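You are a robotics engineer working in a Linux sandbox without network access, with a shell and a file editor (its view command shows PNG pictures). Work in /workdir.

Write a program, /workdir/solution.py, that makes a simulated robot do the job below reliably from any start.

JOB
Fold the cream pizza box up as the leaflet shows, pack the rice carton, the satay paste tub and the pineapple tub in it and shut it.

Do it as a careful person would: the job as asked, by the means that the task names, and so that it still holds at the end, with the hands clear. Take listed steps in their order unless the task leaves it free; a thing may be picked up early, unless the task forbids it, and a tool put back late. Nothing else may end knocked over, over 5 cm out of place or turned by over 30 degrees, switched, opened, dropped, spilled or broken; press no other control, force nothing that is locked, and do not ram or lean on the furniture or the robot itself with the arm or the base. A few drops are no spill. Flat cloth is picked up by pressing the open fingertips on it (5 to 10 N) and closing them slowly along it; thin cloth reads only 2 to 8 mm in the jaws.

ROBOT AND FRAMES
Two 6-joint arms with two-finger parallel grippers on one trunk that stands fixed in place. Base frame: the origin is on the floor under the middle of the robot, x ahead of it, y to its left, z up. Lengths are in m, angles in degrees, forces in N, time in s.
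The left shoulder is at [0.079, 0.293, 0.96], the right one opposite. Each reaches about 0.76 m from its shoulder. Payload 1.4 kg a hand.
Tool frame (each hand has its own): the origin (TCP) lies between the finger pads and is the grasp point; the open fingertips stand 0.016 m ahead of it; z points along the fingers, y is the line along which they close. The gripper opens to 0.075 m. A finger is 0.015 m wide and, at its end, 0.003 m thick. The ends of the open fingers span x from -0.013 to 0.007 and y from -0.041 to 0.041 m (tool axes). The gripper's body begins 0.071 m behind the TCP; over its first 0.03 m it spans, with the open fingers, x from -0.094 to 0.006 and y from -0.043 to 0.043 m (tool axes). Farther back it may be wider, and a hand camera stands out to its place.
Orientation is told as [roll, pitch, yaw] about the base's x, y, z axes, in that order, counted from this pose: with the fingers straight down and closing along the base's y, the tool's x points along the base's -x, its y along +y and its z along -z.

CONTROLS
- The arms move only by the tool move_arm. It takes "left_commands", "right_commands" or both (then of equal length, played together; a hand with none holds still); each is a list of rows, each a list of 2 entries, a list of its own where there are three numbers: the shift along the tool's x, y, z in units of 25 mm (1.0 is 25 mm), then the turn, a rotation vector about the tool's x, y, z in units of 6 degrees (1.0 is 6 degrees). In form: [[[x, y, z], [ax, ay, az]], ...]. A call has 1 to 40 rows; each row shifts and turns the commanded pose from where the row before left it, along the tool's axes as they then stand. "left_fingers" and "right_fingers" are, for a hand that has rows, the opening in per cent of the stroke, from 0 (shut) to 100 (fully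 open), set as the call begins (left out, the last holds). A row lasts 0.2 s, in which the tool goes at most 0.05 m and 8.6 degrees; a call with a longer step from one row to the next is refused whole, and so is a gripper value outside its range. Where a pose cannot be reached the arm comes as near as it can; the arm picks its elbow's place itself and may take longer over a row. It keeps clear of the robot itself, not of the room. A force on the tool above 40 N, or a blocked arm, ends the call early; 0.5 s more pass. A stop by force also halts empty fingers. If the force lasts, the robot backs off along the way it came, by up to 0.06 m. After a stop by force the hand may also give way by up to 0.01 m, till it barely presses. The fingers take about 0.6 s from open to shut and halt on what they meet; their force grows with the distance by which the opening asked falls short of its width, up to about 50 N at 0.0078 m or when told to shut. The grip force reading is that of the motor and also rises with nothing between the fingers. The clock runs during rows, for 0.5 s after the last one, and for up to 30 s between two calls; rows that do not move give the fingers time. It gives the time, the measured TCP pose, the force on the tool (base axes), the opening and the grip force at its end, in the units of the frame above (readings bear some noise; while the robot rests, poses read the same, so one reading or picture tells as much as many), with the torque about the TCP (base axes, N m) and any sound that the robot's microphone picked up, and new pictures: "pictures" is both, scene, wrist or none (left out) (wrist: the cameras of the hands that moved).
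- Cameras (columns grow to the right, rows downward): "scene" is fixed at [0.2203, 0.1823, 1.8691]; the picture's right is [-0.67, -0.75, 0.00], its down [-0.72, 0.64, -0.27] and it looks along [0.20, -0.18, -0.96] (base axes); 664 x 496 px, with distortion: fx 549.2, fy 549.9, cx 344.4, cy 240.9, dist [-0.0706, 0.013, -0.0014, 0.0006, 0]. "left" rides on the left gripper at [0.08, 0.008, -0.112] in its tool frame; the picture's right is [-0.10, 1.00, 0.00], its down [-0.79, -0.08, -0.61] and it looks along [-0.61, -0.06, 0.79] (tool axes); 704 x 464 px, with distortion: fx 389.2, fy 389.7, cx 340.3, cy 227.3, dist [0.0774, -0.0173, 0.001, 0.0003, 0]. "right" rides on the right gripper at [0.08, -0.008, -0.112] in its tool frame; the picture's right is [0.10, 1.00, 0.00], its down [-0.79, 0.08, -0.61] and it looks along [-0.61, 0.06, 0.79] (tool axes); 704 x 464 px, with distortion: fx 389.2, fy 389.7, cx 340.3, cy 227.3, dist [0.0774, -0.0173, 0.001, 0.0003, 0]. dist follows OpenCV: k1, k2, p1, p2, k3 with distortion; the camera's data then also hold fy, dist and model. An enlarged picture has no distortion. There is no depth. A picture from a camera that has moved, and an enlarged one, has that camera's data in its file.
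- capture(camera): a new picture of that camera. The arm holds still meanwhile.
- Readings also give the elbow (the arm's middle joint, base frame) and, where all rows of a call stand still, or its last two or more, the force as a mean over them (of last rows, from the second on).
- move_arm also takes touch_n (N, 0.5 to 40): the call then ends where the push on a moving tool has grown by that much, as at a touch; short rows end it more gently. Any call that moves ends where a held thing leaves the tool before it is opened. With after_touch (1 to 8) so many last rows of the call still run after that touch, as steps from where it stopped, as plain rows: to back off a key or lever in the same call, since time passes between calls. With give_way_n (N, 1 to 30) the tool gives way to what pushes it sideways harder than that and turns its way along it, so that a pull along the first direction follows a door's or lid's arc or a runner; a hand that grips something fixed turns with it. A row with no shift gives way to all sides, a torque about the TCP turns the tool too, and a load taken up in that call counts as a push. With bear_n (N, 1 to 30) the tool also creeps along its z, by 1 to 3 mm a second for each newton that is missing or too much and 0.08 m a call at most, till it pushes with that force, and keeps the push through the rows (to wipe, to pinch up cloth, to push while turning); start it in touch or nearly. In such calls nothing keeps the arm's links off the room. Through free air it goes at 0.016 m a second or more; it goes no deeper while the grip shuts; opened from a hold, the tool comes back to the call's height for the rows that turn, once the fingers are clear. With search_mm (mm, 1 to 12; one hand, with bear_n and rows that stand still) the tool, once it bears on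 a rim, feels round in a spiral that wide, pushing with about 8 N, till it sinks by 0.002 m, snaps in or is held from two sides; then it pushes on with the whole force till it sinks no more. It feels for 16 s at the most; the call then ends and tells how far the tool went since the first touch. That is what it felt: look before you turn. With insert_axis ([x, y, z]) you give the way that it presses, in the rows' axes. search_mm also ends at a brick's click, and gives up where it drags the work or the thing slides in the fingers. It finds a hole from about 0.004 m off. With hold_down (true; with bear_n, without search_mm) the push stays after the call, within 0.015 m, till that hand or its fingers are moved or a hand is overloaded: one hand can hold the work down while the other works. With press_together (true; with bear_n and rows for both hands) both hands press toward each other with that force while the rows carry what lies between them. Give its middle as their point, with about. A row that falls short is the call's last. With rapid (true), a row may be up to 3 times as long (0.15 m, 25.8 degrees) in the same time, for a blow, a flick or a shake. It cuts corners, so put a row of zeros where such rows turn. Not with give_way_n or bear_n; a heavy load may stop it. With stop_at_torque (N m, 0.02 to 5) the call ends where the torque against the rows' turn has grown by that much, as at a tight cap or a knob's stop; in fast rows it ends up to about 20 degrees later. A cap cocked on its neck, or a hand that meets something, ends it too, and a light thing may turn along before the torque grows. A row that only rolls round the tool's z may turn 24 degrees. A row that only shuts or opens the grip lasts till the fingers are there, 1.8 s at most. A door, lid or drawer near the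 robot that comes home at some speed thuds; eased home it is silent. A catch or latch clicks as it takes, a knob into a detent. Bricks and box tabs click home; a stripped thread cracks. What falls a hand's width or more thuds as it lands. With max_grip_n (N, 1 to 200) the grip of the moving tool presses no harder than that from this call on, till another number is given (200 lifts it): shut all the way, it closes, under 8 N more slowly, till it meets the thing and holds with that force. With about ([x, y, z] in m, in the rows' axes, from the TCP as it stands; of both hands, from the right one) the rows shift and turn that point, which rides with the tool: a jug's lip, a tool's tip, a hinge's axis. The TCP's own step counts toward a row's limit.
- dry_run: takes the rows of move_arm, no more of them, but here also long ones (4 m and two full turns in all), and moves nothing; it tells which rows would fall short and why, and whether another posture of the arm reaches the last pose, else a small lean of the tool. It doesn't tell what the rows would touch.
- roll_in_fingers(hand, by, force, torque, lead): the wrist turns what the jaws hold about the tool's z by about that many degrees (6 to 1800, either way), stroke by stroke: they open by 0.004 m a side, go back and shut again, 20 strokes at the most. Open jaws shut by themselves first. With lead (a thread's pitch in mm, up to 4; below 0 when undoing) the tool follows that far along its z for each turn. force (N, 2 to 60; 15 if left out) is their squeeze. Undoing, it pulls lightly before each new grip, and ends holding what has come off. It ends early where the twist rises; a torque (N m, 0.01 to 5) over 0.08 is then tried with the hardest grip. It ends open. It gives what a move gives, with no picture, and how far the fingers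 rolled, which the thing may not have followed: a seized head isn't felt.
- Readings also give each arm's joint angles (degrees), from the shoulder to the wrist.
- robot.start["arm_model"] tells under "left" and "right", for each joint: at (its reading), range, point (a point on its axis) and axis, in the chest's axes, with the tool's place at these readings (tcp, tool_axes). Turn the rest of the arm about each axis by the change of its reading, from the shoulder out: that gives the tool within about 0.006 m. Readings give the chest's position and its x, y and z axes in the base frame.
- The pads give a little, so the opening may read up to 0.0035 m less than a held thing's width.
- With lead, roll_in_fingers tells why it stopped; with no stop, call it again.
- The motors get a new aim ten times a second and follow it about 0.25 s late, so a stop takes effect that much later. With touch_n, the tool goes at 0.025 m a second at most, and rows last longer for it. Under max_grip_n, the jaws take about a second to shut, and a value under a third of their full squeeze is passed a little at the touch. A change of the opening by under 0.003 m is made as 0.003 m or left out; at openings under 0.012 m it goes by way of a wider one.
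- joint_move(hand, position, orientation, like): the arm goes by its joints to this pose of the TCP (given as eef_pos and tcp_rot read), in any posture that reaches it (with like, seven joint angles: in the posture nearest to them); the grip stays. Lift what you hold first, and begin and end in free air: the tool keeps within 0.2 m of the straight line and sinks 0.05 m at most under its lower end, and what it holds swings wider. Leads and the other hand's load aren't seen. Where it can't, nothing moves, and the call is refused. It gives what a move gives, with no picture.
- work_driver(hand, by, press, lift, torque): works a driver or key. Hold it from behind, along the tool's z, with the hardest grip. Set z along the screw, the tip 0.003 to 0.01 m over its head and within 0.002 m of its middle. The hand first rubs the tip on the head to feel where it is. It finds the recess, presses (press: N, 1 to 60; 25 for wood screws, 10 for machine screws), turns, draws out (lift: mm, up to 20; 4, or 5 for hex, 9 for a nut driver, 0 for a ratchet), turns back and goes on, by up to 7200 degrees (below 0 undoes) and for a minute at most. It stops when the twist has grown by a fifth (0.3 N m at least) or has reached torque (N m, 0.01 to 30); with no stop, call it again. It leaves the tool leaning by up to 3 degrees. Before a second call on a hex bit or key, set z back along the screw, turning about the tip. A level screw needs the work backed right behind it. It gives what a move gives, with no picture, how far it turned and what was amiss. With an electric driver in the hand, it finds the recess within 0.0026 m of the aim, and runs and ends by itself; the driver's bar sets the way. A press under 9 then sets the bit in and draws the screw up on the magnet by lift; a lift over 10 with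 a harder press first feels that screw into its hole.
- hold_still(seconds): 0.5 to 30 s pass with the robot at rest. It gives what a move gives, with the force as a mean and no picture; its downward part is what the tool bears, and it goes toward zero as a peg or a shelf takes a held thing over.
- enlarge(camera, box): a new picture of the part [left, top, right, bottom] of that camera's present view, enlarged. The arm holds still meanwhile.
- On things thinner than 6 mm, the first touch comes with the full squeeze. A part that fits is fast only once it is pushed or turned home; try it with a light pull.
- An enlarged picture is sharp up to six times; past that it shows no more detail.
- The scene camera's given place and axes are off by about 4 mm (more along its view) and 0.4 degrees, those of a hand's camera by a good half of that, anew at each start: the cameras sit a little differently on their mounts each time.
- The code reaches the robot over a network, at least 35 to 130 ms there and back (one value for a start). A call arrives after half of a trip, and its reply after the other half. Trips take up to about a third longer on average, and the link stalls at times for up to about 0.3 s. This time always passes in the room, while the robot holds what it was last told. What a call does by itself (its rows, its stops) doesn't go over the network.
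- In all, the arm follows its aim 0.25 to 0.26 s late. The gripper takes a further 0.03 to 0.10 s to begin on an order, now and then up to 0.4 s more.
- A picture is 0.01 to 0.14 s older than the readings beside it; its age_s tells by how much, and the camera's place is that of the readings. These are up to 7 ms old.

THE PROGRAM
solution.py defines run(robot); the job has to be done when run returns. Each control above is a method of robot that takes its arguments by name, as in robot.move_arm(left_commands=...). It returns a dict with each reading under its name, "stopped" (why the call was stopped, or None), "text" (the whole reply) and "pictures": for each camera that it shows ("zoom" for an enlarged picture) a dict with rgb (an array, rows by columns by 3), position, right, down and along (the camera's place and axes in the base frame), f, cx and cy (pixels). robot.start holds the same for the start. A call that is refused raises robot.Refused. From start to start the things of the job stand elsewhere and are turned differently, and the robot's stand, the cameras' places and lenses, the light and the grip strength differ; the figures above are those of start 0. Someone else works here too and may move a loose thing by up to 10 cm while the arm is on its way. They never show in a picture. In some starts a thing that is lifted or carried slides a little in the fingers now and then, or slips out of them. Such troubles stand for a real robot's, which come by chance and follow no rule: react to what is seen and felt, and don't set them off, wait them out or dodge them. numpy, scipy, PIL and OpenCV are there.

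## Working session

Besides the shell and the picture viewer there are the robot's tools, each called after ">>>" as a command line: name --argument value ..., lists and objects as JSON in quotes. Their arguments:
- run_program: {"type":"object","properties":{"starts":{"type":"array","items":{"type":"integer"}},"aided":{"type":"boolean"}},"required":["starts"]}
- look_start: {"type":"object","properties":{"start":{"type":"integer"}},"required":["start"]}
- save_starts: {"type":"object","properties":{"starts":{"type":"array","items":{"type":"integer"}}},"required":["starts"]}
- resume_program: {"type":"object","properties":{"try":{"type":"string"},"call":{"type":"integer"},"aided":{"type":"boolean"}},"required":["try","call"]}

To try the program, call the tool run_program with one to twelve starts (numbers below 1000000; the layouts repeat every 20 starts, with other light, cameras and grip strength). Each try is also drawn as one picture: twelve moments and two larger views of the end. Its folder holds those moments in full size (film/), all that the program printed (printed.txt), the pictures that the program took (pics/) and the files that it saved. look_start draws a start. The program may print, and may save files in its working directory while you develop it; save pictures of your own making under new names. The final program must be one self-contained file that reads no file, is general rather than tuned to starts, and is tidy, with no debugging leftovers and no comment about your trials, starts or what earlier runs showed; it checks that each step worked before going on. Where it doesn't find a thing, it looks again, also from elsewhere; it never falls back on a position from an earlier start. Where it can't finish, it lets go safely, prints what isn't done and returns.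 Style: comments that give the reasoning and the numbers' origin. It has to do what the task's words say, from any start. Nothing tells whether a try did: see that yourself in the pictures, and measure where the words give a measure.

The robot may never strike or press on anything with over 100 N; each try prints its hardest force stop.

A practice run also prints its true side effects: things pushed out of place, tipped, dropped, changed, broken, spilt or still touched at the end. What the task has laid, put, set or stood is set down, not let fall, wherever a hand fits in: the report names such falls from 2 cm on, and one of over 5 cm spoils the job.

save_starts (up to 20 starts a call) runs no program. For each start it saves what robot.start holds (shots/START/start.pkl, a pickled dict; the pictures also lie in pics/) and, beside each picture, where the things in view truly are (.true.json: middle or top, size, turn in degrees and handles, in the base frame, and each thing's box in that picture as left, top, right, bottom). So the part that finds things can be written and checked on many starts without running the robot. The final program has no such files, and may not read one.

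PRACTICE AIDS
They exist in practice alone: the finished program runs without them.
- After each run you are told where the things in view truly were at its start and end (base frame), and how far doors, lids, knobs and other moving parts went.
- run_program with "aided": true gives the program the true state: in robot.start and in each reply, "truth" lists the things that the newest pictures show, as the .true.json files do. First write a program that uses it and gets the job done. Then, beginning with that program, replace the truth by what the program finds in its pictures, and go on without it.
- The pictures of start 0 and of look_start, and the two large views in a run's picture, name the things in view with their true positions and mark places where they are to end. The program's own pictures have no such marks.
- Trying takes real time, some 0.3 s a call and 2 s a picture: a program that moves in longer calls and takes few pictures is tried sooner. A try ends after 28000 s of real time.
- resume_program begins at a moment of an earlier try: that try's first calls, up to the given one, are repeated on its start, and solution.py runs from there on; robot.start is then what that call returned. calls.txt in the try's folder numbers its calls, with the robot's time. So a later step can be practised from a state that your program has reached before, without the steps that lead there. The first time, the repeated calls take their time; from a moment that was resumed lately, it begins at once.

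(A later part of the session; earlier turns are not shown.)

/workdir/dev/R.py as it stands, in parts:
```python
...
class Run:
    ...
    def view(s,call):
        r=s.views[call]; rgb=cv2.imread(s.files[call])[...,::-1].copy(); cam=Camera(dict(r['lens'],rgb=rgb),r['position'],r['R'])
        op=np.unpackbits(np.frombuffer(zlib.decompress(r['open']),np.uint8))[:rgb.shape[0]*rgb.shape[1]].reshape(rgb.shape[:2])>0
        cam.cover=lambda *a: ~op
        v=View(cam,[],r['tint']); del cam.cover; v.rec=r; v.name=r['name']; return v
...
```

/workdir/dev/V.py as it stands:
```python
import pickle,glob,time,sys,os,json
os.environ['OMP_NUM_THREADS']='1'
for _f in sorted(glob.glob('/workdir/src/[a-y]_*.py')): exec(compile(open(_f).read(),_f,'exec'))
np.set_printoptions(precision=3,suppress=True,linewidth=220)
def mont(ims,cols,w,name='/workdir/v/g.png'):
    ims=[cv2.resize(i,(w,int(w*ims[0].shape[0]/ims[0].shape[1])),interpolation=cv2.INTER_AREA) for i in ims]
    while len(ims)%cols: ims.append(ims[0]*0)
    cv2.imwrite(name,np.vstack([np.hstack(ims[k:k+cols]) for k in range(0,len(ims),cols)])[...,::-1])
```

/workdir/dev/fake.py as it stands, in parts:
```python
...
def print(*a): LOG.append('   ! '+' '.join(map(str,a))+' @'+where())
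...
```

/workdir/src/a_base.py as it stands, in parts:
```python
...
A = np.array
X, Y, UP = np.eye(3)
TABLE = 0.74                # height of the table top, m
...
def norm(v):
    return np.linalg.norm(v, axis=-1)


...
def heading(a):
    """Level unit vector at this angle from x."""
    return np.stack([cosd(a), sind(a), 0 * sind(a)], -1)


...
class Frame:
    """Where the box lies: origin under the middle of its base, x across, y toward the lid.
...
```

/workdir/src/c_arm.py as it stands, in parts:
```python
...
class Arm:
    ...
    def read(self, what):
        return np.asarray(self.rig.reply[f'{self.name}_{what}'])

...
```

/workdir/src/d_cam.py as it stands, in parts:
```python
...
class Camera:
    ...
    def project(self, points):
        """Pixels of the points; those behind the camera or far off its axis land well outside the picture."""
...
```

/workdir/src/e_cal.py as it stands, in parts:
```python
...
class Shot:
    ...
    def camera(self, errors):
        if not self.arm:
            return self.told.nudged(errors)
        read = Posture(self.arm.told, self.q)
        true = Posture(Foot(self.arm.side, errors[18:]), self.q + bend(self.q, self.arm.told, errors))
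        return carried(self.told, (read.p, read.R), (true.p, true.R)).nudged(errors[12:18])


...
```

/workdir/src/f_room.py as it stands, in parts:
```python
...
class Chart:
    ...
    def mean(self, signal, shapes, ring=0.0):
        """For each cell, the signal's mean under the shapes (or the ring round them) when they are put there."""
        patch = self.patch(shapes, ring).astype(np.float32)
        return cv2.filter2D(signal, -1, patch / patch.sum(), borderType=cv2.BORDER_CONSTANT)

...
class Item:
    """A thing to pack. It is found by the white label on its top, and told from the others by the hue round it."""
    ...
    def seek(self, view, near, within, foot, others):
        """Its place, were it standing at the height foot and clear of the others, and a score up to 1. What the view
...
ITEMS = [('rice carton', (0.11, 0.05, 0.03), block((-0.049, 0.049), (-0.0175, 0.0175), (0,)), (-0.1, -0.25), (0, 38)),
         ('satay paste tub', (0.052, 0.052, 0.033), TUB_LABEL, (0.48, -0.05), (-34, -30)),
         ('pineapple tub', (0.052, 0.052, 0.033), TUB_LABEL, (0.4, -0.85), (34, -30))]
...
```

```bash
cd /workdir; (for n in 1 2 3 5 6; do python3 dev/fake.py $n | tail -3 | cut -c1-1200; done > /tmp/fk_a.txt 2>&1 &) ; cat src/f_room.py; cat /tmp/t5.py
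```

```text
# ---------------------------------------------------------------------------------------------------- the room

class Chart:
    """A square of the table as cells seen from above, for finding things that may be anywhere in it."""

    def __init__(self, middle, half, cell):
        self.cell, self.middle, offsets = cell, A(middle[:2]), np.arange(-half, half + 1e-6, cell)
        self.xy = self.middle + np.stack(np.meshgrid(offsets, offsets, indexing='ij'), -1)

    def read(self, view, image, height):
        return view.read(image, view.camera.project(np.dstack([self.xy, np.full(self.xy.shape[:2], height)])))

    def fused(self, views, image_of, height):
        """The mean over the views that see each cell; nil where none does."""
        total = sum(self.read(view, image_of(view) * view.open, height) for view in views)
        return total / np.maximum(sum(self.read(view, view.open, height) for view in views), 0.5)

    def patch(self, shapes, grow=0.0):
        """Mask of these convex outlines (m, about its middle), or of a ring of this width round them."""
        size = int((max(abs(shape[:, :2]).max() for shape in shapes) + grow) / self.cell) + 2
        inside = np.zeros((2 * size + 1,) * 2, np.uint8)
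        for shape in shapes:
            corners = ((shape[:, 1::-1] / self.cell + size) * 16).round().astype(np.int32)
            cv2.fillConvexPoly(inside, cv2.convexHull(corners), 1, shift=4)
        beyond = cv2.distanceTransform(1 - inside, cv2.DIST_L2, 3) * self.cell
        return (inside == 0) & (beyond <= grow) if grow else inside

    def mean(self, signal, shapes, ring=0.0):
        """For each cell, the signal's mean under the shapes (or the ring round them) when they are put there."""
        patch = self.patch(shapes, ring).astype(np.float32)
        return cv2.filter2D(signal, -1, patch / patch.sum(), borderType=cv2.BORDER_CONSTANT)

    def within(self, distance):
        return norm(self.xy - self.middle) < distance

    def best(self, score_at, yaws, allowed):
        """The best score in the maps that score_at gives for each yaw, and its place, to a fraction of a cell."""
        allowed = np.pad(allowed[1:-1, 1:-1], 1)
        score, yaw = max(((score_at(yaw), yaw) for yaw in yaws), key=lambda tried: tried[0][allowed].max())
        i, j = np.unravel_index(np.where(allowed, score, -9).argmax(), score.shape)
        shift = [np.clip((c - a) / (2 * max(2 * b - a - c, 1e-6)), -0.5, 0.5)
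                 for a, b, c in (score[i - 1:i + 2, j], score[i, j - 1:j + 2])]
        return float(score[i, j]), Frame(*self.xy[i, j] + self.cell * A(shift), yaw)


def strip(x, y, yaw):
    return block(x, y, (0,)) @ turn(UP, yaw).T


def seek_box(views, box, swing, within):
    """Finds the box, folded as it is, within this distance and turn of where it was. Returns it and a score to 1."""
    chart, level = Chart(box.frame.place, min(within + 0.36, 0.7), 0.004), TABLE + CARD / 1000
    signals = [chart.read(view, 1.0 * view.card - view.table, level) for view in views]

    def score_at(yaw):
        solids, total = box.put(box.frame.moved(dyaw=yaw)).solids(), 0
        for view, signal in zip(views, signals):
            eye = view.camera.position
            shadows = [(eye + (s - eye) * col((eye[2] - level) / np.maximum(eye[2] - s[:, 2], (eye[2] - level) / 2)))
                       [:, :2] - chart.middle for s in solids]
            total = total + chart.mean(signal, shadows) - chart.mean(signal, shadows, 0.025)
        return total / (2 * len(views))

    score, found = chart.best(score_at, np.arange(-swing, swing + 1, 3), chart.within(within))
    return box.put(Frame(*found.place + [0, 0, *box.frame.place[2:]])), score


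def blank_in(view, box):
    """The flat blank, moved by up to a centimetre so that it fits this view."""
    return refine([view], box, {}, (0.01, 0.01, 3, 0), (0, 0), (8, 5, 3, 2), shades=False)[0]


class Item:
    """A thing to pack. It is found by the white label on its top, and told from the others by the hue round it."""

    def __init__(self, name, size, label, rim, spot):
        self.name, self.size, self.label, self.rim, self.spot = name, A(size), label, A(rim), spot
        self.round = size[0] == size[1]
        self.frame, self.foot, self.packed = None, TABLE + BOARD_SIZE[2], False

    def spot_in(self, box):
        """Its frame and the height of its foot once it is packed."""
        return Frame(*box.frame.at(*self.spot, 0)[:2], box.frame.place[2]), TABLE + CARD / 1000

    def outline(self, frame, foot, levels):
        """Points round it, were it standing there; the levels run from 0 at its foot to 2 at its top."""
        ring = heading(np.arange(0, 360, 45))[:, :2] if self.round else block((-1, 0, 1), (-1, 1), (0,))[:, :2]
        return frame.at(500 * self.size * A([(x, y, z) for x, y in ring for z in levels])) + UP * (foot - TABLE)

    def seek(self, view, near, within, foot, others):
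        """Its place, were it standing at the height foot and clear of the others, and a score up to 1. What the view
        does not show counts neither for nor against a place."""
        chart = Chart(near, within + 0.07, 0.002)
        layers = chart.read(view, np.dstack([view.open, view.light + view.hue[..., 1], view.hue]) * col(view.open),
                            foot + self.size[2])

        def score_at(yaw):      # of the label and of the rim round it: the share in sight, the blue light and the hue
            sums = [chart.mean(layers, [self.label @ turn(UP, yaw).T], ring) for ring in (0, 0.005)]
            label, rim = (each[..., 1:] / np.maximum(each[..., :1], 0.05) for each in sums)
            off_hue = 4 * np.maximum(norm(label[..., 1:] - LABEL_HUE) - 0.13, 0) + \
                3 * np.maximum(norm(rim[..., 1:] - self.rim) - 0.25, 0)
            in_view = np.clip((np.minimum(*sums)[..., 0] - 0.25) / 0.2, 0, 1)
            return in_view * (np.tanh((label - rim)[..., 0] / 0.7) - off_hue)

        allowed = chart.within(within)
        for other in others if within > 0.03 else ():
            allowed &= norm(chart.xy - other.frame.place[:2]) > 0.028
        score, frame = chart.best(score_at, [0] if self.round else np.arange(0, 180, 6), allowed)
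        return (score, frame) if self.round else chart.best(score_at, frame.place[2] + np.arange(-4, 5), allowed)


# Sizes (m) and hues as the pictures show them. The spots (box frame, mm) leave 16 mm or more between the things.
BOARD_SIZE, LEAFLET_SIZE, LEAFLET_LEAN = A([0.15, 0.25, 0.009]), A([0.193, 0.42, 0.265]), 20
TUB_LABEL = heading(np.arange(0, 360, 15)) * 0.019
ITEMS = [('rice carton', (0.11, 0.05, 0.03), block((-0.049, 0.049), (-0.0175, 0.0175), (0,)), (-0.1, -0.25), (0, 38)),
         ('satay paste tub', (0.052, 0.052, 0.033), TUB_LABEL, (0.48, -0.05), (-34, -30)),
         ('pineapple tub', (0.052, 0.052, 0.033), TUB_LABEL, (0.4, -0.85), (34, -30))]


def block_gap(points, frame, size, foot=TABLE):
    """Distance of points from an upright block."""
    beyond = abs(frame.local(points) / 1000 - UP * (foot - TABLE + size[2] / 2)) - size / 2
    return norm(np.maximum(beyond, 0)) + np.minimum(beyond.max(-1), 0)


class Room:
    """What lies round the box. Edge and leaflet are frames whose x points away from the robot."""

    def __init__(self):
        self.edge = self.board = None
        self.leaflet = Frame(0.46, 0, 0)        # till it is seen, the arms keep to the near part of their reach
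        self.items = [Item(*item) for item in ITEMS]

    def survey(self, views, blank):
        """Finds the table's near edge, the leaflet's foot and the board; returns what is still missing."""
        chart = Chart((0.5, 0.05), 0.6, 0.004)
        table = np.max([chart.read(view, view.table & view.open, TABLE) for view in views], 0)
        paper = chart.fused(views, lambda view: 1.0 - view.like(BOARD_HUE, 0.11) - 2.0 * view.table, TABLE)
        flat = blank.frame.local(np.dstack([chart.xy, np.full(table.shape, TABLE)]))
        paper[np.max([panel.depth(flat) for panel in PANELS.values()], 0) > -6] = -0.5
        wood = chart.fused(views, lambda view: 1.0 * view.like(BOARD_HUE, 0.11) - view.table, TABLE + BOARD_SIZE[2])

        def edge(yaw):
            return chart.mean(table, [strip((0, 0.04), (-0.35, 0.35), yaw)]) - \
                3 * chart.mean(table, [strip((-0.06, -0.004), (-0.35, 0.35), yaw)])

        def leaflet(yaw):       # paper behind the line, table in front of it and at both its ends
            half = LEAFLET_SIZE[1] / 2
            ends = [strip((0, 0.03), (s * (half + 0.02), s * (half + 0.05)), yaw) for s in (-1, 1)]
            return 0.5 * chart.mean(paper, [strip((0.002, 0.04), (-half, half), yaw)]) - \
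                0.3 * chart.mean(paper, [strip((-0.03, -0.002), (-half, half), yaw)]) - 0.2 * chart.mean(paper, ends)

        def board(yaw):         # the floor is wooden too, but there the wood goes on beyond the outline
            outline = [strip(*np.outer(BOARD_SIZE[:2], (-0.5, 0.5)), yaw)]
            return (chart.mean(wood, outline) - chart.mean(np.maximum(wood, 3 * wood), outline, 0.015)) / 2

        missing, ahead = [], chart.xy[..., 0]       # the wall behind the table is beyond reach, and is left out
        for name, score_at, yaws, allowed, least in (
                ('edge', edge, np.arange(-3, 4), ahead < 0.45, 0.2),
                ('leaflet', leaflet, np.arange(-24, 25, 1.5), (ahead > 0.4) & (ahead < 0.85), 0.55),
                ('board', board, np.arange(0, 180, 3), chart.within(0.55), 0.4)):
            score, frame = chart.best(score_at, yaws, allowed)
            if score > least:
                setattr(self, name, frame)
            else:
                missing.append(name)
        return missing

    def gap(self, points, but=None):
        """Distance of points from the leaflet (taken as endless sideways), the board and the things but one."""
        x, _, z = np.moveaxis(self.leaflet.local(points) / 1000, -1, 0)
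        gaps = [np.maximum(z * sind(LEAFLET_LEAN) - x * cosd(LEAFLET_LEAN), z - LEAFLET_SIZE[2])]
        gaps += [block_gap(points, self.board, BOARD_SIZE)] if self.board else []
        gaps += [block_gap(points, item.frame, item.size, item.foot) for item in self.items
                 if item.frame and item is not but and not item.packed]
        return np.min(gaps, 0)

    def box_gap(self, box):
        """Least distance of the box from all that, and from the trunk's plate."""
        points = box.cloud()
        return min(self.gap(points).min(), block_gap(points, Frame(0, 0, 0), A([0.33, 0.9, 0.07]), 0.8).min())

    def inside(self, points):
        """How far points lie inside the table's edge."""
        return self.edge.local(points)[..., 0] / 1000
import sys; exec(open('/workdir/dev/R.py').read())
ims=[]
for a in sys.argv[1:]:
    n,c=a.split(':'); r=Run(n); c=int(c); v=r.view(c); im=draw(v)
    for it in [Item(*i) for i in ITEMS]:
        place,(foot,top),tilt,stamp=v.rec['items'][it.name]; F=Frame(*place)
        px=v.camera.project(F.at(1000*it.label)+UP*(top-TABLE)); cv2.polylines(im,[cv2.convexHull(px.astype(np.int32))],True,(255,0,0),1)
    ims.append(cv2.resize(im,(704,464)))
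mont(ims,2,704)
```

```bash
cd /workdir; cat dev/R.py; dev/lg 094_start5 | tail -30 | cut -c1-220
```

```text
# offline access to recorded runs
exec(open('/workdir/dev/V.py').read()); exec(open('/workdir/dev/lay.py').read())
import zlib
def unplain(b): return b and Box(Frame(*b[0]),b[1])
class Run:
    def __init__(s,name):
        s.dir=sorted(glob.glob(f'/workdir/runs/{name}*'),key=len)[0]; s.name=s.dir.split('/')[-1]; s.recs=[]; f=open(s.dir+'/rec.pkl','rb')
        while True:
            try: s.recs.append(pickle.load(f))
            except EOFError: break
        s.views={r['call']:r for r in s.recs if r['kind']=='view'}; s.tracks=[r for r in s.recs if r['kind']=='track']
        s.files={}
        pics=sorted((p for p in glob.glob(s.dir+'/pics/*.png') if not os.path.basename(p).startswith('000')),key=lambda p:int(os.path.basename(p).split('_')[0]))
        seq=[r for r in s.recs if r['kind']=='view' or r['kind']=='move' and r.get('film')]
        for p,r in zip(pics[-len(seq):],seq):
            if r['kind']=='view': s.files[r['call']]=p
    def view(s,call):
        r=s.views[call]; rgb=cv2.imread(s.files[call])[...,::-1].copy(); cam=Camera(dict(r['lens'],rgb=rgb),r['position'],r['R'])
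        op=np.unpackbits(np.frombuffer(zlib.decompress(r['open']),np.uint8))[:rgb.shape[0]*rgb.shape[1]].reshape(rgb.shape[:2])>0
        cam.cover=lambda *a: ~op
        v=View(cam,[],r['tint']); del cam.cover; v.rec=r; v.name=r['name']; return v
def draw(v,boxes=(),cols=((255,0,0),(0,255,0),(0,128,255)),cam=None,gain=None,mask=True):
    im=v.camera.picture['rgb'].astype(float); im=np.clip(im*(gain or 200/np.percentile(im,97)),0,255).astype(np.uint8)
    if mask: im[~v.open]//=2
    for b,c in zip(boxes,cols):
        pts,px,n,o,_=contour(b,cam or v.camera,CREASES); ok=o&in_sight(v,b,pts,px)
        for p in px[ok]: cv2.circle(im,(int(p[0]*4),int(p[1]*4)),4,c,-1,shift=2)
    return im

import io
class Un(pickle.Unpickler):
    def persistent_load(s,i): return globals()[i[1]] if i[0]=='c' else s.robot if i[0]=='robot' else np.broadcast_to(np.uint8(0),i[1])
def state(run,call,robot=None):
    r=[x for x in run.recs if x['kind']=='state' and x['call']==call][-1]; u=Un(io.BytesIO(zlib.decompress(r['data']))); u.robot=robot; return u.load()[0]

class _Arm:
    def __init__(s,name): s.name=name; s.side=SIDE[name]; s.told=Foot(s.side)
def calibrated(run,call,errors):
    """a view taken with zero errors, under the errors found afterwards"""
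    v=run.view(call); s=Shot.__new__(Shot); s.told=v.camera; s.q=v.rec['q']; s.arm=_Arm(v.name) if v.name in SIDE else None
    v.camera=s.camera(errors[{'left':0,'right':1}.get(v.name,2)]); return v
def room_views(r):
    cal=[x for x in r.recs if x['kind']=='cal'][0]
    first=[calibrated(r,c,cal['errors']) for c in r.views if c<=cal['call'] and 'calibrate' in r.views[c]['tag']]
    return cal,first,[r.view(c) for c in r.views if 'find_room' in r.views[c]['tag']]
===== 094_start5

[35 63] calibrated 14 blank [0.453 0.016 30.615 0.] true [0.455 0.017 31. 0.]
[39 79] spot pineapple tub False None true [0.484 -0.269 -66.385 0.] [0.749, 0.782] 0
[39 79] spot pineapple tub False None true [0.484 -0.269 -66.385 0.] [0.749, 0.782] 0
[39 79] find pineapple tub
[42 87] spot pineapple tub False None true [0.484 -0.269 -66.385 0.] [0.749, 0.782] 0
[44 90] spot pineapple tub False None true [0.484 -0.269 -66.385 0.] [0.749, 0.782] 0
[46 92] spot pineapple tub False None true [0.484 -0.269 -66.385 0.] [0.749, 0.782] 0
[48 94] spot pineapple tub False None true [0.484 -0.269 -66.385 0.] [0.749, 0.782] 0
[50 99] spot pineapple tub False None true [0.484 -0.269 -66.385 0.] [0.749, 0.782] 0
[50 99] Traceback (most recent call last):    File "solution.py", line 2950, in run
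    File "solution.py", line 2734, in get_bearings
    File "solution.py", line 2715, in insist
    File "solution.py", line 2732, in step
    File "solution.py", line 2891, in find_room
    File "solution.py", line 1491, in find_room
    File "solution.py", line 2923, in find
    File "solution.py", line 1522, in find
    raise GiveUp('finding the ' + item.name)
    <run_path>.GiveUp: finding the pineapple tub

[50 99] END real 124 cpu 26 mem 360 true [0.453 0.016 30.615 0.]
```

```bash
cd /workdir; python3 - <<'E'
exec(open('/workdir/dev/R.py').read())
r=Run('094_start5'); print([(c,v['name']) for c,v in r.views.items()][-12:])
E
python3 /tmp/t5.py 094_start5:37 094_start5:39 094_start5:42 094_start5:44 094_start5:46 094_start5:48 2>&1 | tail -3
```

```text
[(29, 'right'), (31, 'right'), (33, 'right'), (35, 'zoom'), (36, 'scene'), (38, 'right'), (39, 'zoom'), (42, 'zoom'), (44, 'right'), (46, 'right'), (48, 'right'), (50, 'left')]
                                            ~~~~~~^^^
  File "<string>", line 18, in view
KeyError: 37
```

```bash
cd /workdir; python3 /tmp/t5.py 094_start5:38 094_start5:39 094_start5:42 094_start5:44 094_start5:46 094_start5:48 2>&1 | tail -3
```

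```text
(no output)
```

View /workdir/v/g.png

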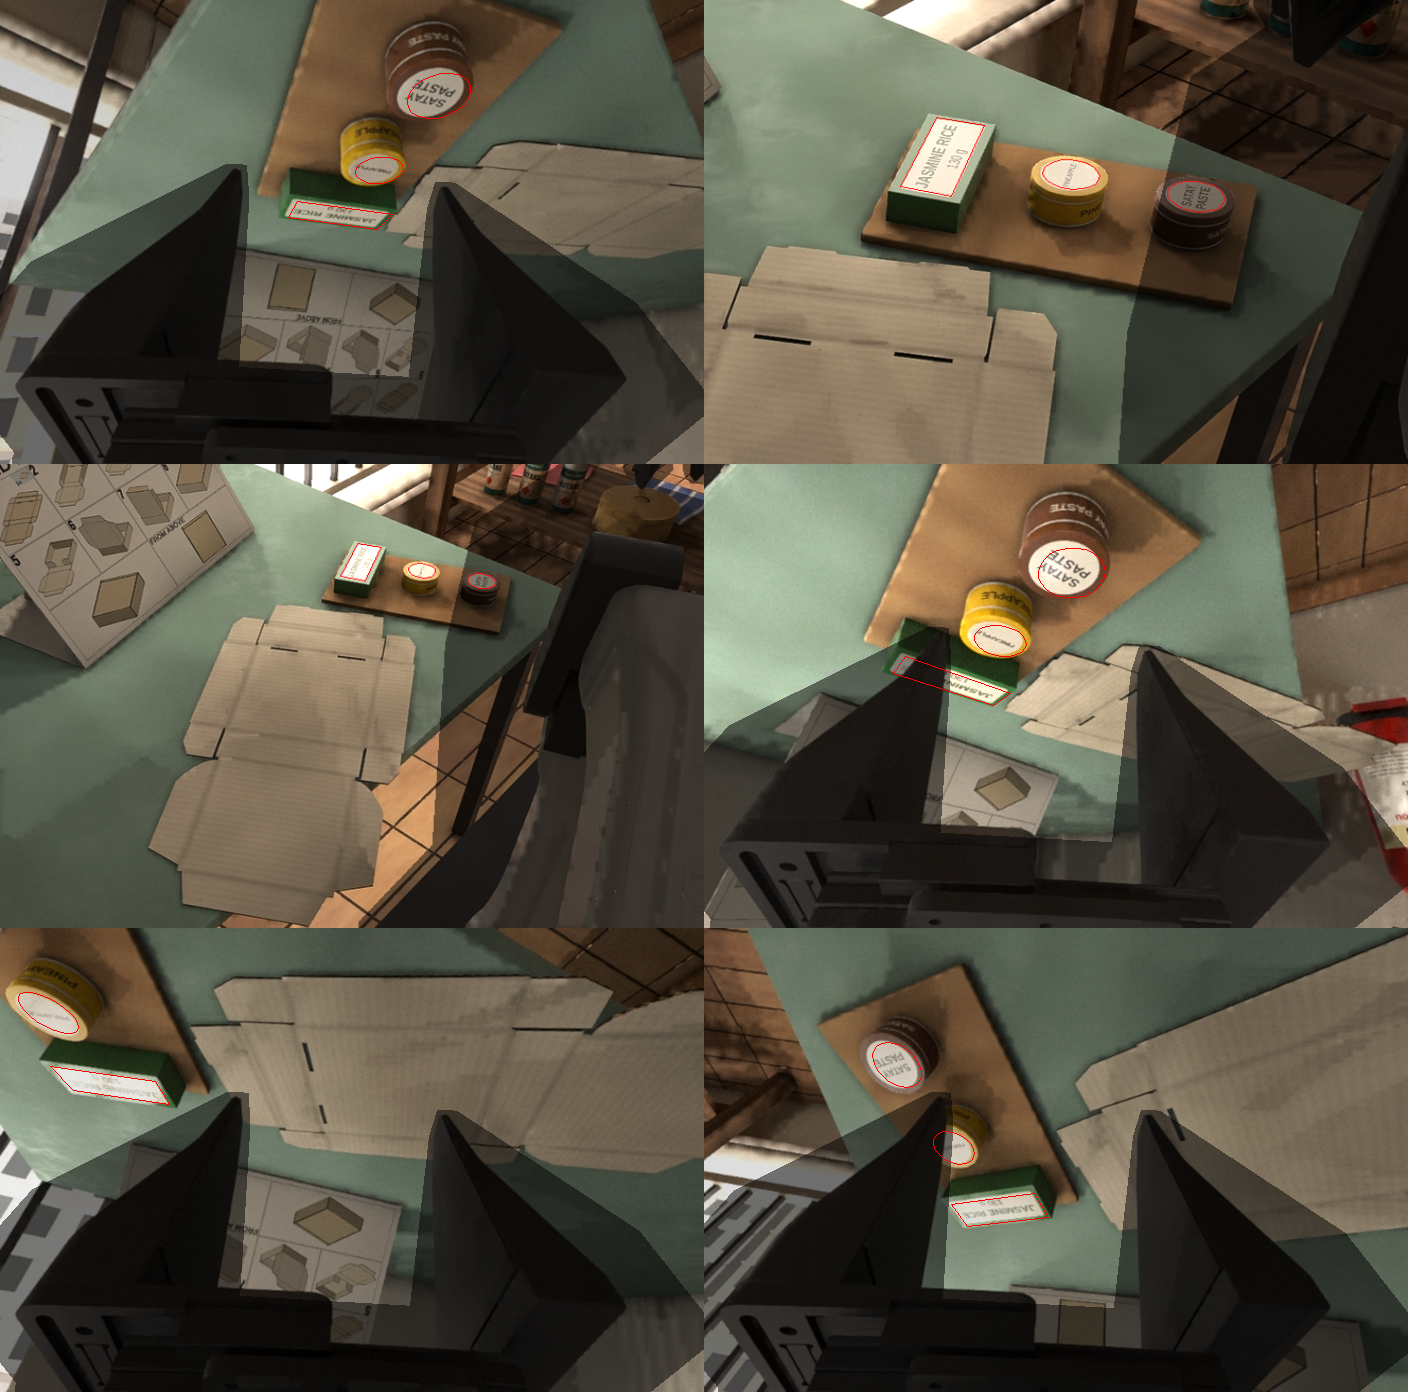

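```bash
cd /workdir; grep -E 'spot|room' runs/094_start5/log.txt | cut -c1-200 | head; python3 - <<'E'
exec(open('/workdir/dev/R.py').read())
r=Run('094_start5')
for c in (38,39,42,44,46,48):
    v=r.view(c); out=[]
    for it in [Item(*i) for i in ITEMS]:
        place,(foot,top),tilt,stamp=v.rec['items'][it.name]; F=Frame(*place)
        s,f=it.seek(v,A([.48,-.27,0]),.2,foot,[]); s2,f2=it.seek(v,F.origin,.015,foot,[])
        out.append('%s %.2f d%.0f | %.2f'%(it.name[:4],s,1000*norm(f.place[:2]-F.place[:2]),s2))
    print(c,v.name,out,v.tint.round(2))
E
sed -n 1,110p src/d_cam.py
```

```text
[39 79]   spot rice carton True [  0.555  -0.229 115.      0.   ] true [  0.565  -0.234 -66.385   0.   ] [0.749, 0.779] 0
[39 79]   spot satay paste tub True [ 0.49  -0.262  0.     0.   ] true [  0.407  -0.303 -66.385   0.   ] [0.749, 0.782] 0
[39 79]   spot pineapple tub False None true [  0.484  -0.269 -66.385   0.   ] [0.749, 0.782] 0
[39 79]   spot pineapple tub False None true [  0.484  -0.269 -66.385   0.   ] [0.749, 0.782] 0
[42 87]   spot pineapple tub False None true [  0.484  -0.269 -66.385   0.   ] [0.749, 0.782] 0
[44 90]   spot pineapple tub False None true [  0.484  -0.269 -66.385   0.   ] [0.749, 0.782] 0
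[46 92]   spot pineapple tub False None true [  0.484  -0.269 -66.385   0.   ] [0.749, 0.782] 0
[48 94]   spot pineapple tub False None true [  0.484  -0.269 -66.385   0.   ] [0.749, 0.782] 0
[50 99]   spot pineapple tub False None true [  0.484  -0.269 -66.385   0.   ] [0.749, 0.782] 0
    bench.find_room(bench.calibrate(6, True))
38 right ['rice 0.77 d8 | 0.77', 'sata 0.92 d7 | 0.91', 'pine 0.88 d6 | 0.88'] [-0.12 -0.16]
39 zoom ['rice 0.82 d11 | 0.82', 'sata 0.66 d93 | -0.00', 'pine 0.51 d9 | 0.55'] [-0.1  -0.18]
42 zoom ['rice 0.81 d13 | 0.82', 'sata 0.67 d93 | -0.00', 'pine 0.17 d10 | 0.16'] [-0.1  -0.18]
44 right ['rice 0.80 d9 | 0.80', 'sata 0.92 d6 | 0.92', 'pine 0.91 d5 | 0.91'] [-0.12 -0.16]
46 right ['rice 0.86 d12 | 0.86', 'sata 0.66 d88 | -0.00', 'pine 0.45 d7 | 0.49'] [-0.12 -0.16]
48 right ['rice 0.81 d12 | 0.81', 'sata 0.84 d89 | 0.78', 'pine 0.62 d6 | 0.58'] [-0.13 -0.16]

# ----------------------------------------------------------------------------------------------------- cameras

class Camera:
    """A lens and its pose; the columns of R are the picture's right, down and line of sight."""

    def __init__(self, picture, position, R):
        self.picture, self.position, self.R = picture, position, R
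        self.size = A(picture['rgb'].shape[1::-1])

    @classmethod
    def told(cls, picture):
        R = Rotation.from_matrix(A([picture['right'], picture['down'], picture['along']]).T).as_matrix()
        return cls(picture, A(picture['position'], float), R)

    def nudged(self, by):
        """Shifted (mm) and turned (degrees) in its own axes."""
        return Camera(self.picture, self.position + self.R @ by[:3] / 1000, self.R @ turn(by[3:]))

    def project(self, points):
        """Pixels of the points; those behind the camera or far off its axis land well outside the picture."""
        v, lens = (points - self.position) @ self.R, self.picture
        z = np.maximum(v[..., 2], 0.5 * np.hypot(v[..., 0], v[..., 1]) + 1e-6)
        x, y = v[..., 0] / z, v[..., 1] / z
        k1, k2, p1, p2, _ = lens.get('dist', np.zeros(5))
        r = x * x + y * y
        gain = 1 + k1 * r + k2 * r * r
        x, y = x * gain + 2 * p1 * x * y + p2 * (r + 2 * x * x), y * gain + p1 * (r + 2 * y * y) + 2 * p2 * x * y
        return np.stack([lens['f'] * x + lens['cx'], lens.get('fy', lens['f']) * y + lens['cy']], -1)

    def sees(self, pixels, border=3):
        return ((pixels > border) & (pixels < self.size - 1 - border)).all(-1)

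    def cover(self, solids, grow):
        """Mask of what these convex solids hide."""
        mask = np.zeros(self.size[::-1], np.uint8)
        for corners in solids:
            corners = corners[(corners - self.position) @ self.R[:, 2] > 0.01]
            if len(corners) > 2:
                cv2.fillConvexPoly(mask, cv2.convexHull(self.project(corners).astype(np.int32)), 1)
        return cv2.dilate(mask, np.ones((2 * grow + 1,) * 2, np.uint8)) > 0


def hand_solids(p, R, gap, parts=1):
    """Corner points of both fingers with their carriages, of the rail, and of the first parts of the palm."""
    finger = np.vstack([FINGER, block((-96, 13), (0, 31), (-45, -68))]) / 1000 + Y * gap / 2
    palm = [block((-94, 10), (-50, 50), (-66, -90))] + PALM[1:parts]
    return [p + v @ R.T for v in [finger, finger * [1, -1, 1]] + [v / 1000 for v in palm]]


TRUNK = block((-0.1, 0.165), (-0.45, 0.45), (0.8, 0.865))     # the plate that the arms stand on

# Hues as log(red/green), log(blue/green), counted from the table's own, which takes out a camera's colour cast.
CARD_HUE, BOARD_HUE, LABEL_HUE = (0.24, -0.03), (0.43, -0.24), (0.18, 0.08)


class View:
    """A picture, sorted into table, card and the rest. solids is what of the robot may be in the way."""

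    def __init__(self, camera, solids, tint=None):
        self.camera, self.open = camera, ~camera.cover(solids, 6)
        rgb = cv2.GaussianBlur(camera.picture['rgb'].astype(np.float32), (0, 0), 0.8) + 2
        hue = np.log(rgb[..., ::2] / rgb[..., 1:2])
        lit = self.open & (rgb[..., 1] > 22) & (rgb.max(-1) < 254)
        if tint is None:            # the table is the greenest large surface
            green = hue[lit & (abs(hue + 0.17) < 0.19).all(-1)]
            tint = np.median(green[green[:, 0] <= np.percentile(green[:, 0], 25)], 0) if len(green) else A([-.14, -.18])
        like = hue[lit & (abs(hue - tint) < 0.06).all(-1)]
        self.tint = np.median(like, 0) if len(like) > 5000 else tint
        self.hue, self.light = hue - self.tint, np.log(rgb[..., 1])
        red, blue = np.moveaxis(self.hue, -1, 0)
        self.table = lit & (abs(red) < 0.11) & (abs(blue) < 0.14)
        self.card = lit & (red > 0.15) & (red < 0.38) & (blue < 0.02) & (blue > -0.25)
        # Red beyond the table's share is nil on the table, sunlit or shaded, and mixes linearly across an edge.
        beyond = (rgb[..., 0] * np.exp(-self.tint[0]) - rgb[..., 1]) / np.expm1(CARD_HUE[0])
        self.rise = self._slope(beyond) / cv2.GaussianBlur(rgb[..., 1], (0, 0), 5)[..., None]
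        self.shade = self._slope(self.light)

    @staticmethod
    def _slope(image):
        return np.stack([cv2.Sobel(image.astype(np.float32), cv2.CV_32F, *d, scale=1 / 8) for d in ((1, 0), (0, 1))], -1)

    def like(self, hue, within):
        return self.open & (norm(self.hue - hue) < within)

    def read(self, image, pixels):
        """The image at these pixels; nil outside it."""
        flat = pixels.reshape(-1, 2).astype(np.float32)
        flat = np.resize(flat, (len(flat) // 1000 + 1, 1000, 2))
        values = cv2.remap(image.astype(np.float32, copy=False), flat, None, cv2.INTER_LINEAR)
        return values.reshape(-1, *image.shape[2:])[:pixels.size // 2].reshape(pixels.shape[:-1] + image.shape[2:])

    def edge(self, pixels, normals):
        """How clearly card ends at these pixels against the table, and how clearly the shade changes there."""
        against_table = -dot(self.read(self.rise, pixels), normals) * self.read(self.table, pixels + 4 * normals)
        return np.maximum(against_table, 0) / 0.12, abs(dot(self.read(self.shade, pixels), normals)) / 0.07


def contour(box, camera, names):
    """The named panels' edges as this camera sees them: points, pixels, outward normals in the picture, whether
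    each is an outline (a crease is one only where both its panels lie to the same side), and its panel."""
    parts = []
    for name in names:
        flat, inward, crease = EDGES[name]
        (R, o), parent = box.placed(name), box.placed(PANELS[name].parent)[0]
        points = o[..., None, :] + flat @ np.swapaxes(R, -1, -2) / 1000
        own, beside = inward @ np.swapaxes(R, -1, -2), -inward @ np.swapaxes(parent, -1, -2)
        face, sight = R[..., None, :, 2], unit(points - camera.position)
        out = unit(np.cross(np.cross(own, face), sight))
        out *= -col(np.sign(dot(out, own)))
```

```bash
cat /tmp/fk_a.txt
```

```text
(no output)
```

```bash
cd /workdir; cat src/m_pack.py; cat /tmp/fk_a.txt
```

```text
# ------------------------------------------------------------------------------------------- packing and shutting

GRASP_HEIGHT = 0.013        # of the fingertips over what a thing stands on, m
GRASP_LEANS = (-10, 0, 10, 18, 25, 32, 40)      # with the camera's side lowered, the fingers' broad side clears the walls


def grasps(bench, arm, item, box, packed):
    """Ways to have a thing between the fingers, where it stands now or at its spot in the box; and for each candidate
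    a number that tells how the thing then sits in the hand."""
    frame, foot = item.spot_in(box) if packed else (item.frame, item.foot)
    lean, along, across, azimuth = grid(GRASP_LEANS, (0,) if item.round else (0, -0.02, 0.02),
                                        (0,) if packed else (0, -0.008, 0.008),
                                        range(0, 360, 15 if item.round and not packed else 180))
    side = heading(frame.place[2] + azimuth)
    points = frame.origin + UP * (foot - TABLE + GRASP_HEIGHT) + side * col(along) + np.cross(UP, side) * col(across)
    ways = Ways(arm, bench.room, axes(-UP * col(cosd(lean)) - side * col(sind(lean)), side), TIP, points[:, None],
                NO_FORCE, 0.06 * abs(lean - 25) + 40 * abs(along) + 250 * abs(across),
                item.size[1] + 0.008 if packed else STROKE, 0.07 * UP, (0, 0.07 * UP), box.raised(), clear=0.001, but=item)
    return ways, lean + along


def plan_pack(bench, box, item):
    """Taking and putting with the thing sitting alike in the hand, so that it stays upright. The left hand has the
    lid in its way, and is asked only if the right one can't."""
    for arm in (bench.right, bench.left) if item.frame else ():
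        (takes, taken), (puts, put) = (grasps(bench, arm, item, box, packed) for packed in (False, True))
        rolls = [ik(arm.foot, ways.poses[0][:, 0], ways.poses[1][:, 0])[0][:, 5] for ways in (takes, puts)]
        cost = col(takes.cost) + puts.cost + 0.02 * abs(col(rolls[0]) - rolls[1])
        cost[col(taken[takes.numbers]) != put[puts.numbers]] = np.inf
        if cost.min(initial=np.inf) < np.inf:
            i, j = np.unravel_index(cost.argmin(), cost.shape)
            return takes[i], puts[j]
    raise NoWay(f'the {item.name} is out of reach')


def in_reach(bench, item, frame):
    """Whether the thing could be packed from there."""
    now, item.frame = item.frame, frame
    try:
        return bool(plan_pack(bench, bench.box, item))
    except NoWay:
        return False
    finally:
        item.frame = now


def fetch(bench, item):
    """Drags a thing that no grasp reaches to where one does, under the shut fingertips."""
    here, lift = item.frame, UP * (item.foot - TABLE)
    R, lean, _ = upright_hands(here, (0, 15, 30, 45), range(0, 360, 45), range(0, 360, 30))
    top, sides = here.origin + lift + UP * item.size[2], item.outline(here, item.foot, (1,))
    for shift in (far * heading(toward) for far in (0.035, 0.06, 0.09) for toward in range(0, 360, 45)):
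        if min(bench.room.gap(sides + shift, item).min(), bench.room.inside(top + shift) - 0.03) > 0.005 and \
                all(in_reach(bench, item, here.moved(*share * shift[:2])) for share in (1, 0.7)):
            with suppress(NoWay):
                way = cheapest(*(Ways(arm, bench.room, R, TIP, A([top, top + shift]), 2 * unit(shift) - 4 * UP,
                                      0.05 * lean, leave=(-1, 0.04 * UP), card=bench.box.raised(), but=item)
                                 for arm in bench.arms))
                break
    else:
        raise GiveUp(f'reaching the {item.name}')
    arm, (first, last) = way.arm, way.aims
    bench.approach(way)
    arm.move(first.off(0.008 * UP))
    arm.settle(1)
    arm.move(first.off(force=-4 * UP), step=0.004)
    arm.lead([last], most=7)
    arm.move(last.off(), way.exit, step=0.01)
    item.frame = here.moved(*shift[:2])


def hover_over(bench, item):
    """Brings a hand over a thing; its camera has the last word on where that is. Returns how to take and put it."""
    for _ in range(4):
        if not item.frame:
            bench.find(item)
        if not in_reach(bench, item, item.frame):
            fetch(bench, item)
        take, before = plan_pack(bench, bench.box, item)[0], item.frame
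        bench.approach(take)
        if not bench.spot(item, bench.take(take.arm), before, 0.05):
            item.frame = None
        elif norm(item.frame.origin - before.origin) < 0.015:
            take, put = plan_pack(bench, bench.box, item)
            arm = take.arm
            if norm(turned(arm.aim.R, take.hover.R)) > 12 or norm(arm.aim.p - take.hover.p) > 0.04:
                bench.approach(take)
            return take, put
    raise Setback(f'the {item.name} was not where it had been seen')


def carry_over(bench, item, put, load):
    """Takes a thing over its spot in the box, also if the box is moved meanwhile. Returns the way to put it."""
    for _ in range(3):
        bench.go(put.arm, put.hover, item.size[1], load)
        with suppress(Moved):
            bench.confirm(put.arm)
            return put
        puts, seats = grasps(bench, put.arm, item, bench.box, True)
        alike = np.flatnonzero(seats[puts.numbers] == seats[put.number])
        if not len(alike):
            break
        put = puts[alike[0]]
    raise NoWay(f'the {item.name} cannot be put in from here')


def pack(bench, item):
    if not can_finish(bench):
        park(bench)
    take, put = hover_over(bench, item)
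    arm, aim, place = take.arm, take.aims[0], (item.frame, item.foot)
    load = (item.outline(*place, (0, 2)) - aim.p) @ aim.R
    bench.make_room(put)
    arm.move(aim.off(0.033 * UP))
    arm.settle()
    arm.move(aim, step=0.01)
    arm.settle(1)
    if abs(arm.grip(0.0, max_grip_n=15) - item.size[1]) > 0.007:
        raise Setback(f'the {item.name} is not between the fingers')
    item.frame, bench.carrier = None, arm
    arm.move(take.exit, step=0.02)
    try:
        put, place = carry_over(bench, item, put, load), item.spot_in(bench.box)
    except NoWay as setback:        # so it goes back to where it stood
        print(setback)
        put = take
        bench.go(arm, take.hover, item.size[1], load)
    aim = put.aims[0]
    arm.move(aim.off(0.05 * UP))
    arm.settle()
    arm.move(aim.off(0.004 * UP), step=0.01)
    arm.settle(1)
    arm.move(aim.off(force=-2 * UP), step=0.004)
    arm.grip(float(arm.read('finger_gap')) + 0.008, aim.off(), 2, max_grip_n=200)
    (item.frame, item.foot), bench.carrier = place, None
    arm.move(put.exit, step=0.015)
    if not bench.spot(item, bench.take(arm), item.frame, 0.04):
        bench.find(item)


# While the flap is tucked in: the lid's inclination, the y (mm) of the fingertip and its push (N). The flap springs
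# out to 68 degrees and passes behind the front wall from 97 on. Pushed at its very edge that takes 3 N, about what the
# box bears without sliding; so the fingertip keeps just above the wall, and the edge slides down the fingers' flank.
TUCK = A([(162, -106, 0), (162, -86, 1), (162.5, -74, 2.5), (165, -73, 3), (168, -74, 3)], float)
OVER_WALL = 54
STOP = -91      # y (mm) of shut fingertips that touch the front wall from outside


def lowering(box):
    """Rows of the back wall's and the lid's angle, how far from the lid's hinge it is pushed (mm) and how hard (N).
    The back wall has to be upright before the wings come down, or they jam on the back ears. A fresh lid's crease is
    stiff enough for that; one that has been bent before is first pushed close to its hinge."""
    back, lid = box['back'], box['lid']
    if lid < 22:
        keys = [(back, lid, 151, 0.3), (max(back, 80), lid + 9, 105, 1.5), (90, lid + 20, 90, 2)]
    else:
        keys = [(back, lid, 14, 0.5), (90, min(lid + 4, 58), 14, 5)]
    keys = A(keys + [(90, TUCK[0, 0] - 90, 90, 2)], float)
    rows = [np.linspace(a, b, int(max(abs(b - a)[:2].sum() / 5, abs(b - a)[2] / 12)) + 1, endpoint=False)
            for a, b in zip(keys, keys[1:])]
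    return np.vstack(rows + [(90, inclination - 90, 90, 2) for inclination in [*TUCK[:, 0], 173, 181]])


def plan_shut(bench, box):
    """The left fingertips push the lid. The right ones stop the box from sliding, and then tuck the flap in."""
    frame, (back, lid, lever, force) = box.frame, lowering(box).T
    lowered = box.bent({'back': back, 'lid': lid})
    flank = (163 - lever) * np.tan(np.radians(np.maximum(0, 63 - back - lid)))      # meets a low lid's edge first
    points, inward = lowered.at('lid', np.c_[25 + 0 * lever, 131.5 + lever, -2 - flank]), lowered.along('lid', UP)
    left = Pads(-frame.ey, 0.0, (45,), (0, 15))
    R = turn(frame.ex, np.interp(back + lid, (110, 155), (0, 23))) @ left.R[:, None]    # end on, the pads do not slip
    pushes = Ways(bench.left, bench.room, R, TIP, points, inward * col(force), 0.2 * left.lean, 0.0,
                  -0.01 * inward[0] - 0.06 * left.R[:, :, 2], (-1, 0.04 * UP))
    points = frame.at([(-15, STOP, 28), (-15, -106, 36)] + [(-15, y, OVER_WALL) for y in TUCK[:, 1]])
    forces = frame.ey * col(np.r_[0, 0, TUCK[:, 2]])
    right = Pads(frame.ey, 0.0, (30,), (0, 15, 30))
    tucks = Ways(bench.right, bench.room, right.R, TIP, points, forces, 0.1 * right.lean, 0.0,
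                 0.04 * UP - 0.008 * frame.ey, (-1, 0.03 * (UP - frame.ey)))
    options = [(pushes.cost[i] + tucks.cost[j], i, j) for i, push in enumerate(pushes.bodies)
               for j, tuck in enumerate(tucks.bodies) if arms_gap(push, tuck[:, 1:2]).min() > 0.005 and
               arms_gap(push[:, -len(TUCK) - 3:-3], tuck[:, 3:-1]).min() > 0.005]
    if not options:
        raise NoWay('the two hands find no room to shut the lid')
    cost, i, j = min(options)
    push = pushes[i]
    push.cost = cost
    return push, tucks[j]


def plan_end(bench, box, _):
    """The plan for shutting, for a place where the box can also be packed."""
    push, _ = plan_shut(bench, box)
    for item in bench.room.items:
        try:
            push.cost += sum(way.cost for way in plan_pack(bench, box, item)) / 2
        except NoWay:
            push.cost += 8 + cheapest(grasps(bench, bench.right, item, box, True)[0]).cost
    return push,


def can_finish(bench):
    with suppress(NoWay):
        return bool(plan_end(bench, bench.box, None))
    return False


def park(bench):
    """Stands the tray where it can be packed and shut. What is in it goes along."""
    held_plan(bench, plan_end)
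    let_go(bench)
    for item in bench.room.items:
        if item.packed:
            item.frame = item.spot_in(bench.box)[0]


def shut(bench):
    if not can_finish(bench):
        park(bench)
    push, tuck = plan_shut(bench, bench.box)
    left, right, ey, first = bench.left, bench.right, bench.box.frame.ey, len(push.aims) - len(TUCK) - 2
    stop = tuck.aims[0]
    bench.approach(tuck)
    bench.confirm(right)
    right.move(stop.off(-0.006 * ey))
    right.settle()
    right.move(stop.off(force=0.5 * ey), step=0.005)
    with bench.staying(right):
        bench.approach(push)
    left.move(push.hover.back(-0.06))
    left.settle(1)
    for k in range(0, first, 4):
        aims = push.aims[k:min(k + 4, first)]
        bench.rig.move({left: aims, right: [stop.off(force=ey * max(0.5, -0.7 * aims[-1].force @ ey))]}, {}, 0.012)
        if left.catch_up(5) > 0.025:
            raise Setback('the lid jams')
    right.move(stop.off(force=1.5 * ey))
    slid = ey * np.clip((right.now().point - stop.point) @ ey, -0.012, 0.004)
    right.trim = np.zeros(6)
    right.move(tuck.aims[1].off(slid), step=0.015)
    for on_lid, on_flap in zip(push.aims[first:], tuck.aims[2:]):
        aims = {left: [on_lid.off(slid, on_lid.force - 0.4 * on_flap.force)], right: [on_flap.off(slid, on_flap.force)]}
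        for _ in range(3):
            bench.rig.move(aims, {}, 0.01)
            if max(left.catch_up(7), right.catch_up(4)) < 0.003:
                break
    if (on_flap.point + slid - right.now().point) @ ey > 0.007:     # pressed now, the flap would be bent outward
        raise Setback('the flap does not give way')
    # The flap's edge may now stand on the wall, if the box has slid, or the lid may rest on the fingers' flank. So the
    # fingertip first pushes harder and then draws back, while the lid is pressed more and more.
    on_lid, left.trim = push.aims[-2], np.zeros(6)
    for press, depth, force in ((5, 0, 4), (7, 0.004, 5.5), (11, 0, 3), (12, -0.005, 0)):
        bench.rig.move({left: [on_lid.off(slid, -press * UP - 0.4 * force * ey)],
                        right: [on_flap.off(slid + depth * ey, force * ey)]}, {}, 0.008, 1)
        if left.now().point[2] < on_lid.point[2] + 0.005:
            break
    else:
        raise Setback('the flap does not go in')
    right.trim = np.zeros(6)
    bench.rig.move({left: [on_lid.off(slid, -5 * UP)], right: [right.now().off(-0.012 * ey), tuck.exit]}, {}, 0.01)
    left.lead([push.aims[-1].off(slid, -4 * UP - ey)], 0.0015, most=9)
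    bench.rig.wait(3)
    left.move(push.aims[-1].off(slid), push.exit, step=0.008)
    bench.rig.wait(5)       # a lid that is not held springs open slowly
    bench.box = bench.box.bent({'flap': 90.0})
    bench.look({'back': (10, 89, 92), 'lid': (0, 90, 97)})
== 1 ok sim 1022 cpu 52 calls 528 pics 99
get_bearings t=45 cpu=1;slide [390, 193, 35, 0];slide [390, 193, -4, 0];lay_out t=138 cpu=4;fold_tray t=666 cpu=22;carry [400, 105, 9, 0];carry [400, 55, 55, 10];wing+ -> 88 cost 1.1 grip (25, 0);carry [430, 55, 45, 20];wing- -> 88 cost 1.7 grip (25, 0);carry [390, 105, 0, 0];fold_lid t=895 cpu=20;fill t=960 cpu=3;close t=1022 cpu=2
```

```bash
cd /workdir; cat > /tmp/t6.py <<'E'
exec(open('/workdir/dev/R.py').read())
import sys
rows=[]
for n in sys.argv[1:]:
    r=Run(n); cs=[c for c,v in r.views.items() if any(k in v['tag'] for k in ('find_room','pack','hover','look_over'))]
    for c in cs:
        if c not in r.files: continue
        v=r.view(c)
        for k,it in enumerate([Item(*i) for i in ITEMS][1:]):
            if it.name not in v.rec['items']: continue
            place,(foot,top),tilt,stamp=v.rec['items'][it.name]; F=Frame(*place)
            it.rim=A([.44,-.45]); s,f=it.seek(v,F.origin,.015,foot,[])
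            best=(s,f)
            for h in ((.48,-.05),(.4,-.85)):
                it.rim=A(h); t=it.seek(v,F.origin,.015,foot,[])
                if t[0]>best[0]: best=t
            s,f=best
            if s<.5: continue
            out=[]
            for rad in (17,19,21,23,25,27):
                px=v.camera.project(f.origin+heading(np.arange(0,360,10))*rad/1000+UP*(top-TABLE)); o=v.read(v.open,px)>.9
                out.append(v.read(v.hue,px)[o].mean(0) if o.sum()>5 else [np.nan]*2)
            rows.append((k,v.name=='zoom',s,*np.ravel(out)))
rows=A(rows,float); np.set_printoptions(precision=2,suppress=True,linewidth=170)
for k in (0,1):
    for z in (0,1):
        m=rows[(rows[:,0]==k)&(rows[:,1]==z)]; print(k,z,len(m)); print(np.nanpercentile(m[:,2:],[2,50,98],axis=0))
E
python3 /tmp/t6.py 094_start0 094_start1 094_start4 094_start5 094_start7 094_start10 094_start12 094_start14 089_start2 089_start3 089_start6 089_start9 089_start19 2>&1 | tail -20
```

```text
0 0 59
[[ 0.69  0.15 -0.03  0.2  -0.09  0.33 -0.24  0.33 -0.29  0.27 -0.3   0.21 -0.34]
 [ 0.84  0.21  0.04  0.24  0.03  0.41 -0.1   0.46 -0.14  0.41 -0.14  0.37 -0.2 ]
 [ 0.91  0.33  0.07  0.38  0.06  0.5  -0.    0.56 -0.05  0.53 -0.04  0.49 -0.07]]
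0 1 17
[[ 0.81  0.19 -0.03  0.21 -0.02  0.36 -0.15  0.41 -0.18  0.3  -0.19  0.13 -0.34]
 [ 0.83  0.21  0.03  0.23  0.03  0.41 -0.09  0.48 -0.12  0.46 -0.12  0.42 -0.22]
 [ 0.89  0.24  0.05  0.26  0.05  0.46 -0.03  0.54 -0.05  0.51 -0.07  0.52 -0.07]]
1 0 71
[[ 0.64  0.18 -0.15  0.22 -0.35  0.29 -1.05  0.32 -1.36  0.31 -1.26  0.28 -0.98]
 [ 0.88  0.22  0.    0.25 -0.17  0.34 -0.65  0.38 -0.9   0.39 -0.86  0.41 -0.71]
 [ 0.95  0.27  0.06  0.3  -0.03  0.39 -0.31  0.42 -0.44  0.42 -0.38  0.46 -0.3 ]]
1 1 15
[[ 0.79  0.18 -0.13  0.22 -0.27  0.3  -0.72  0.28 -1.07  0.25 -1.    0.23 -0.91]
 [ 0.85  0.21  0.02  0.25 -0.14  0.33 -0.57  0.37 -0.82  0.38 -0.72  0.39 -0.69]
 [ 0.89  0.25  0.05  0.28 -0.06  0.36 -0.32  0.4  -0.46  0.4  -0.47  0.48 -0.39]]
```

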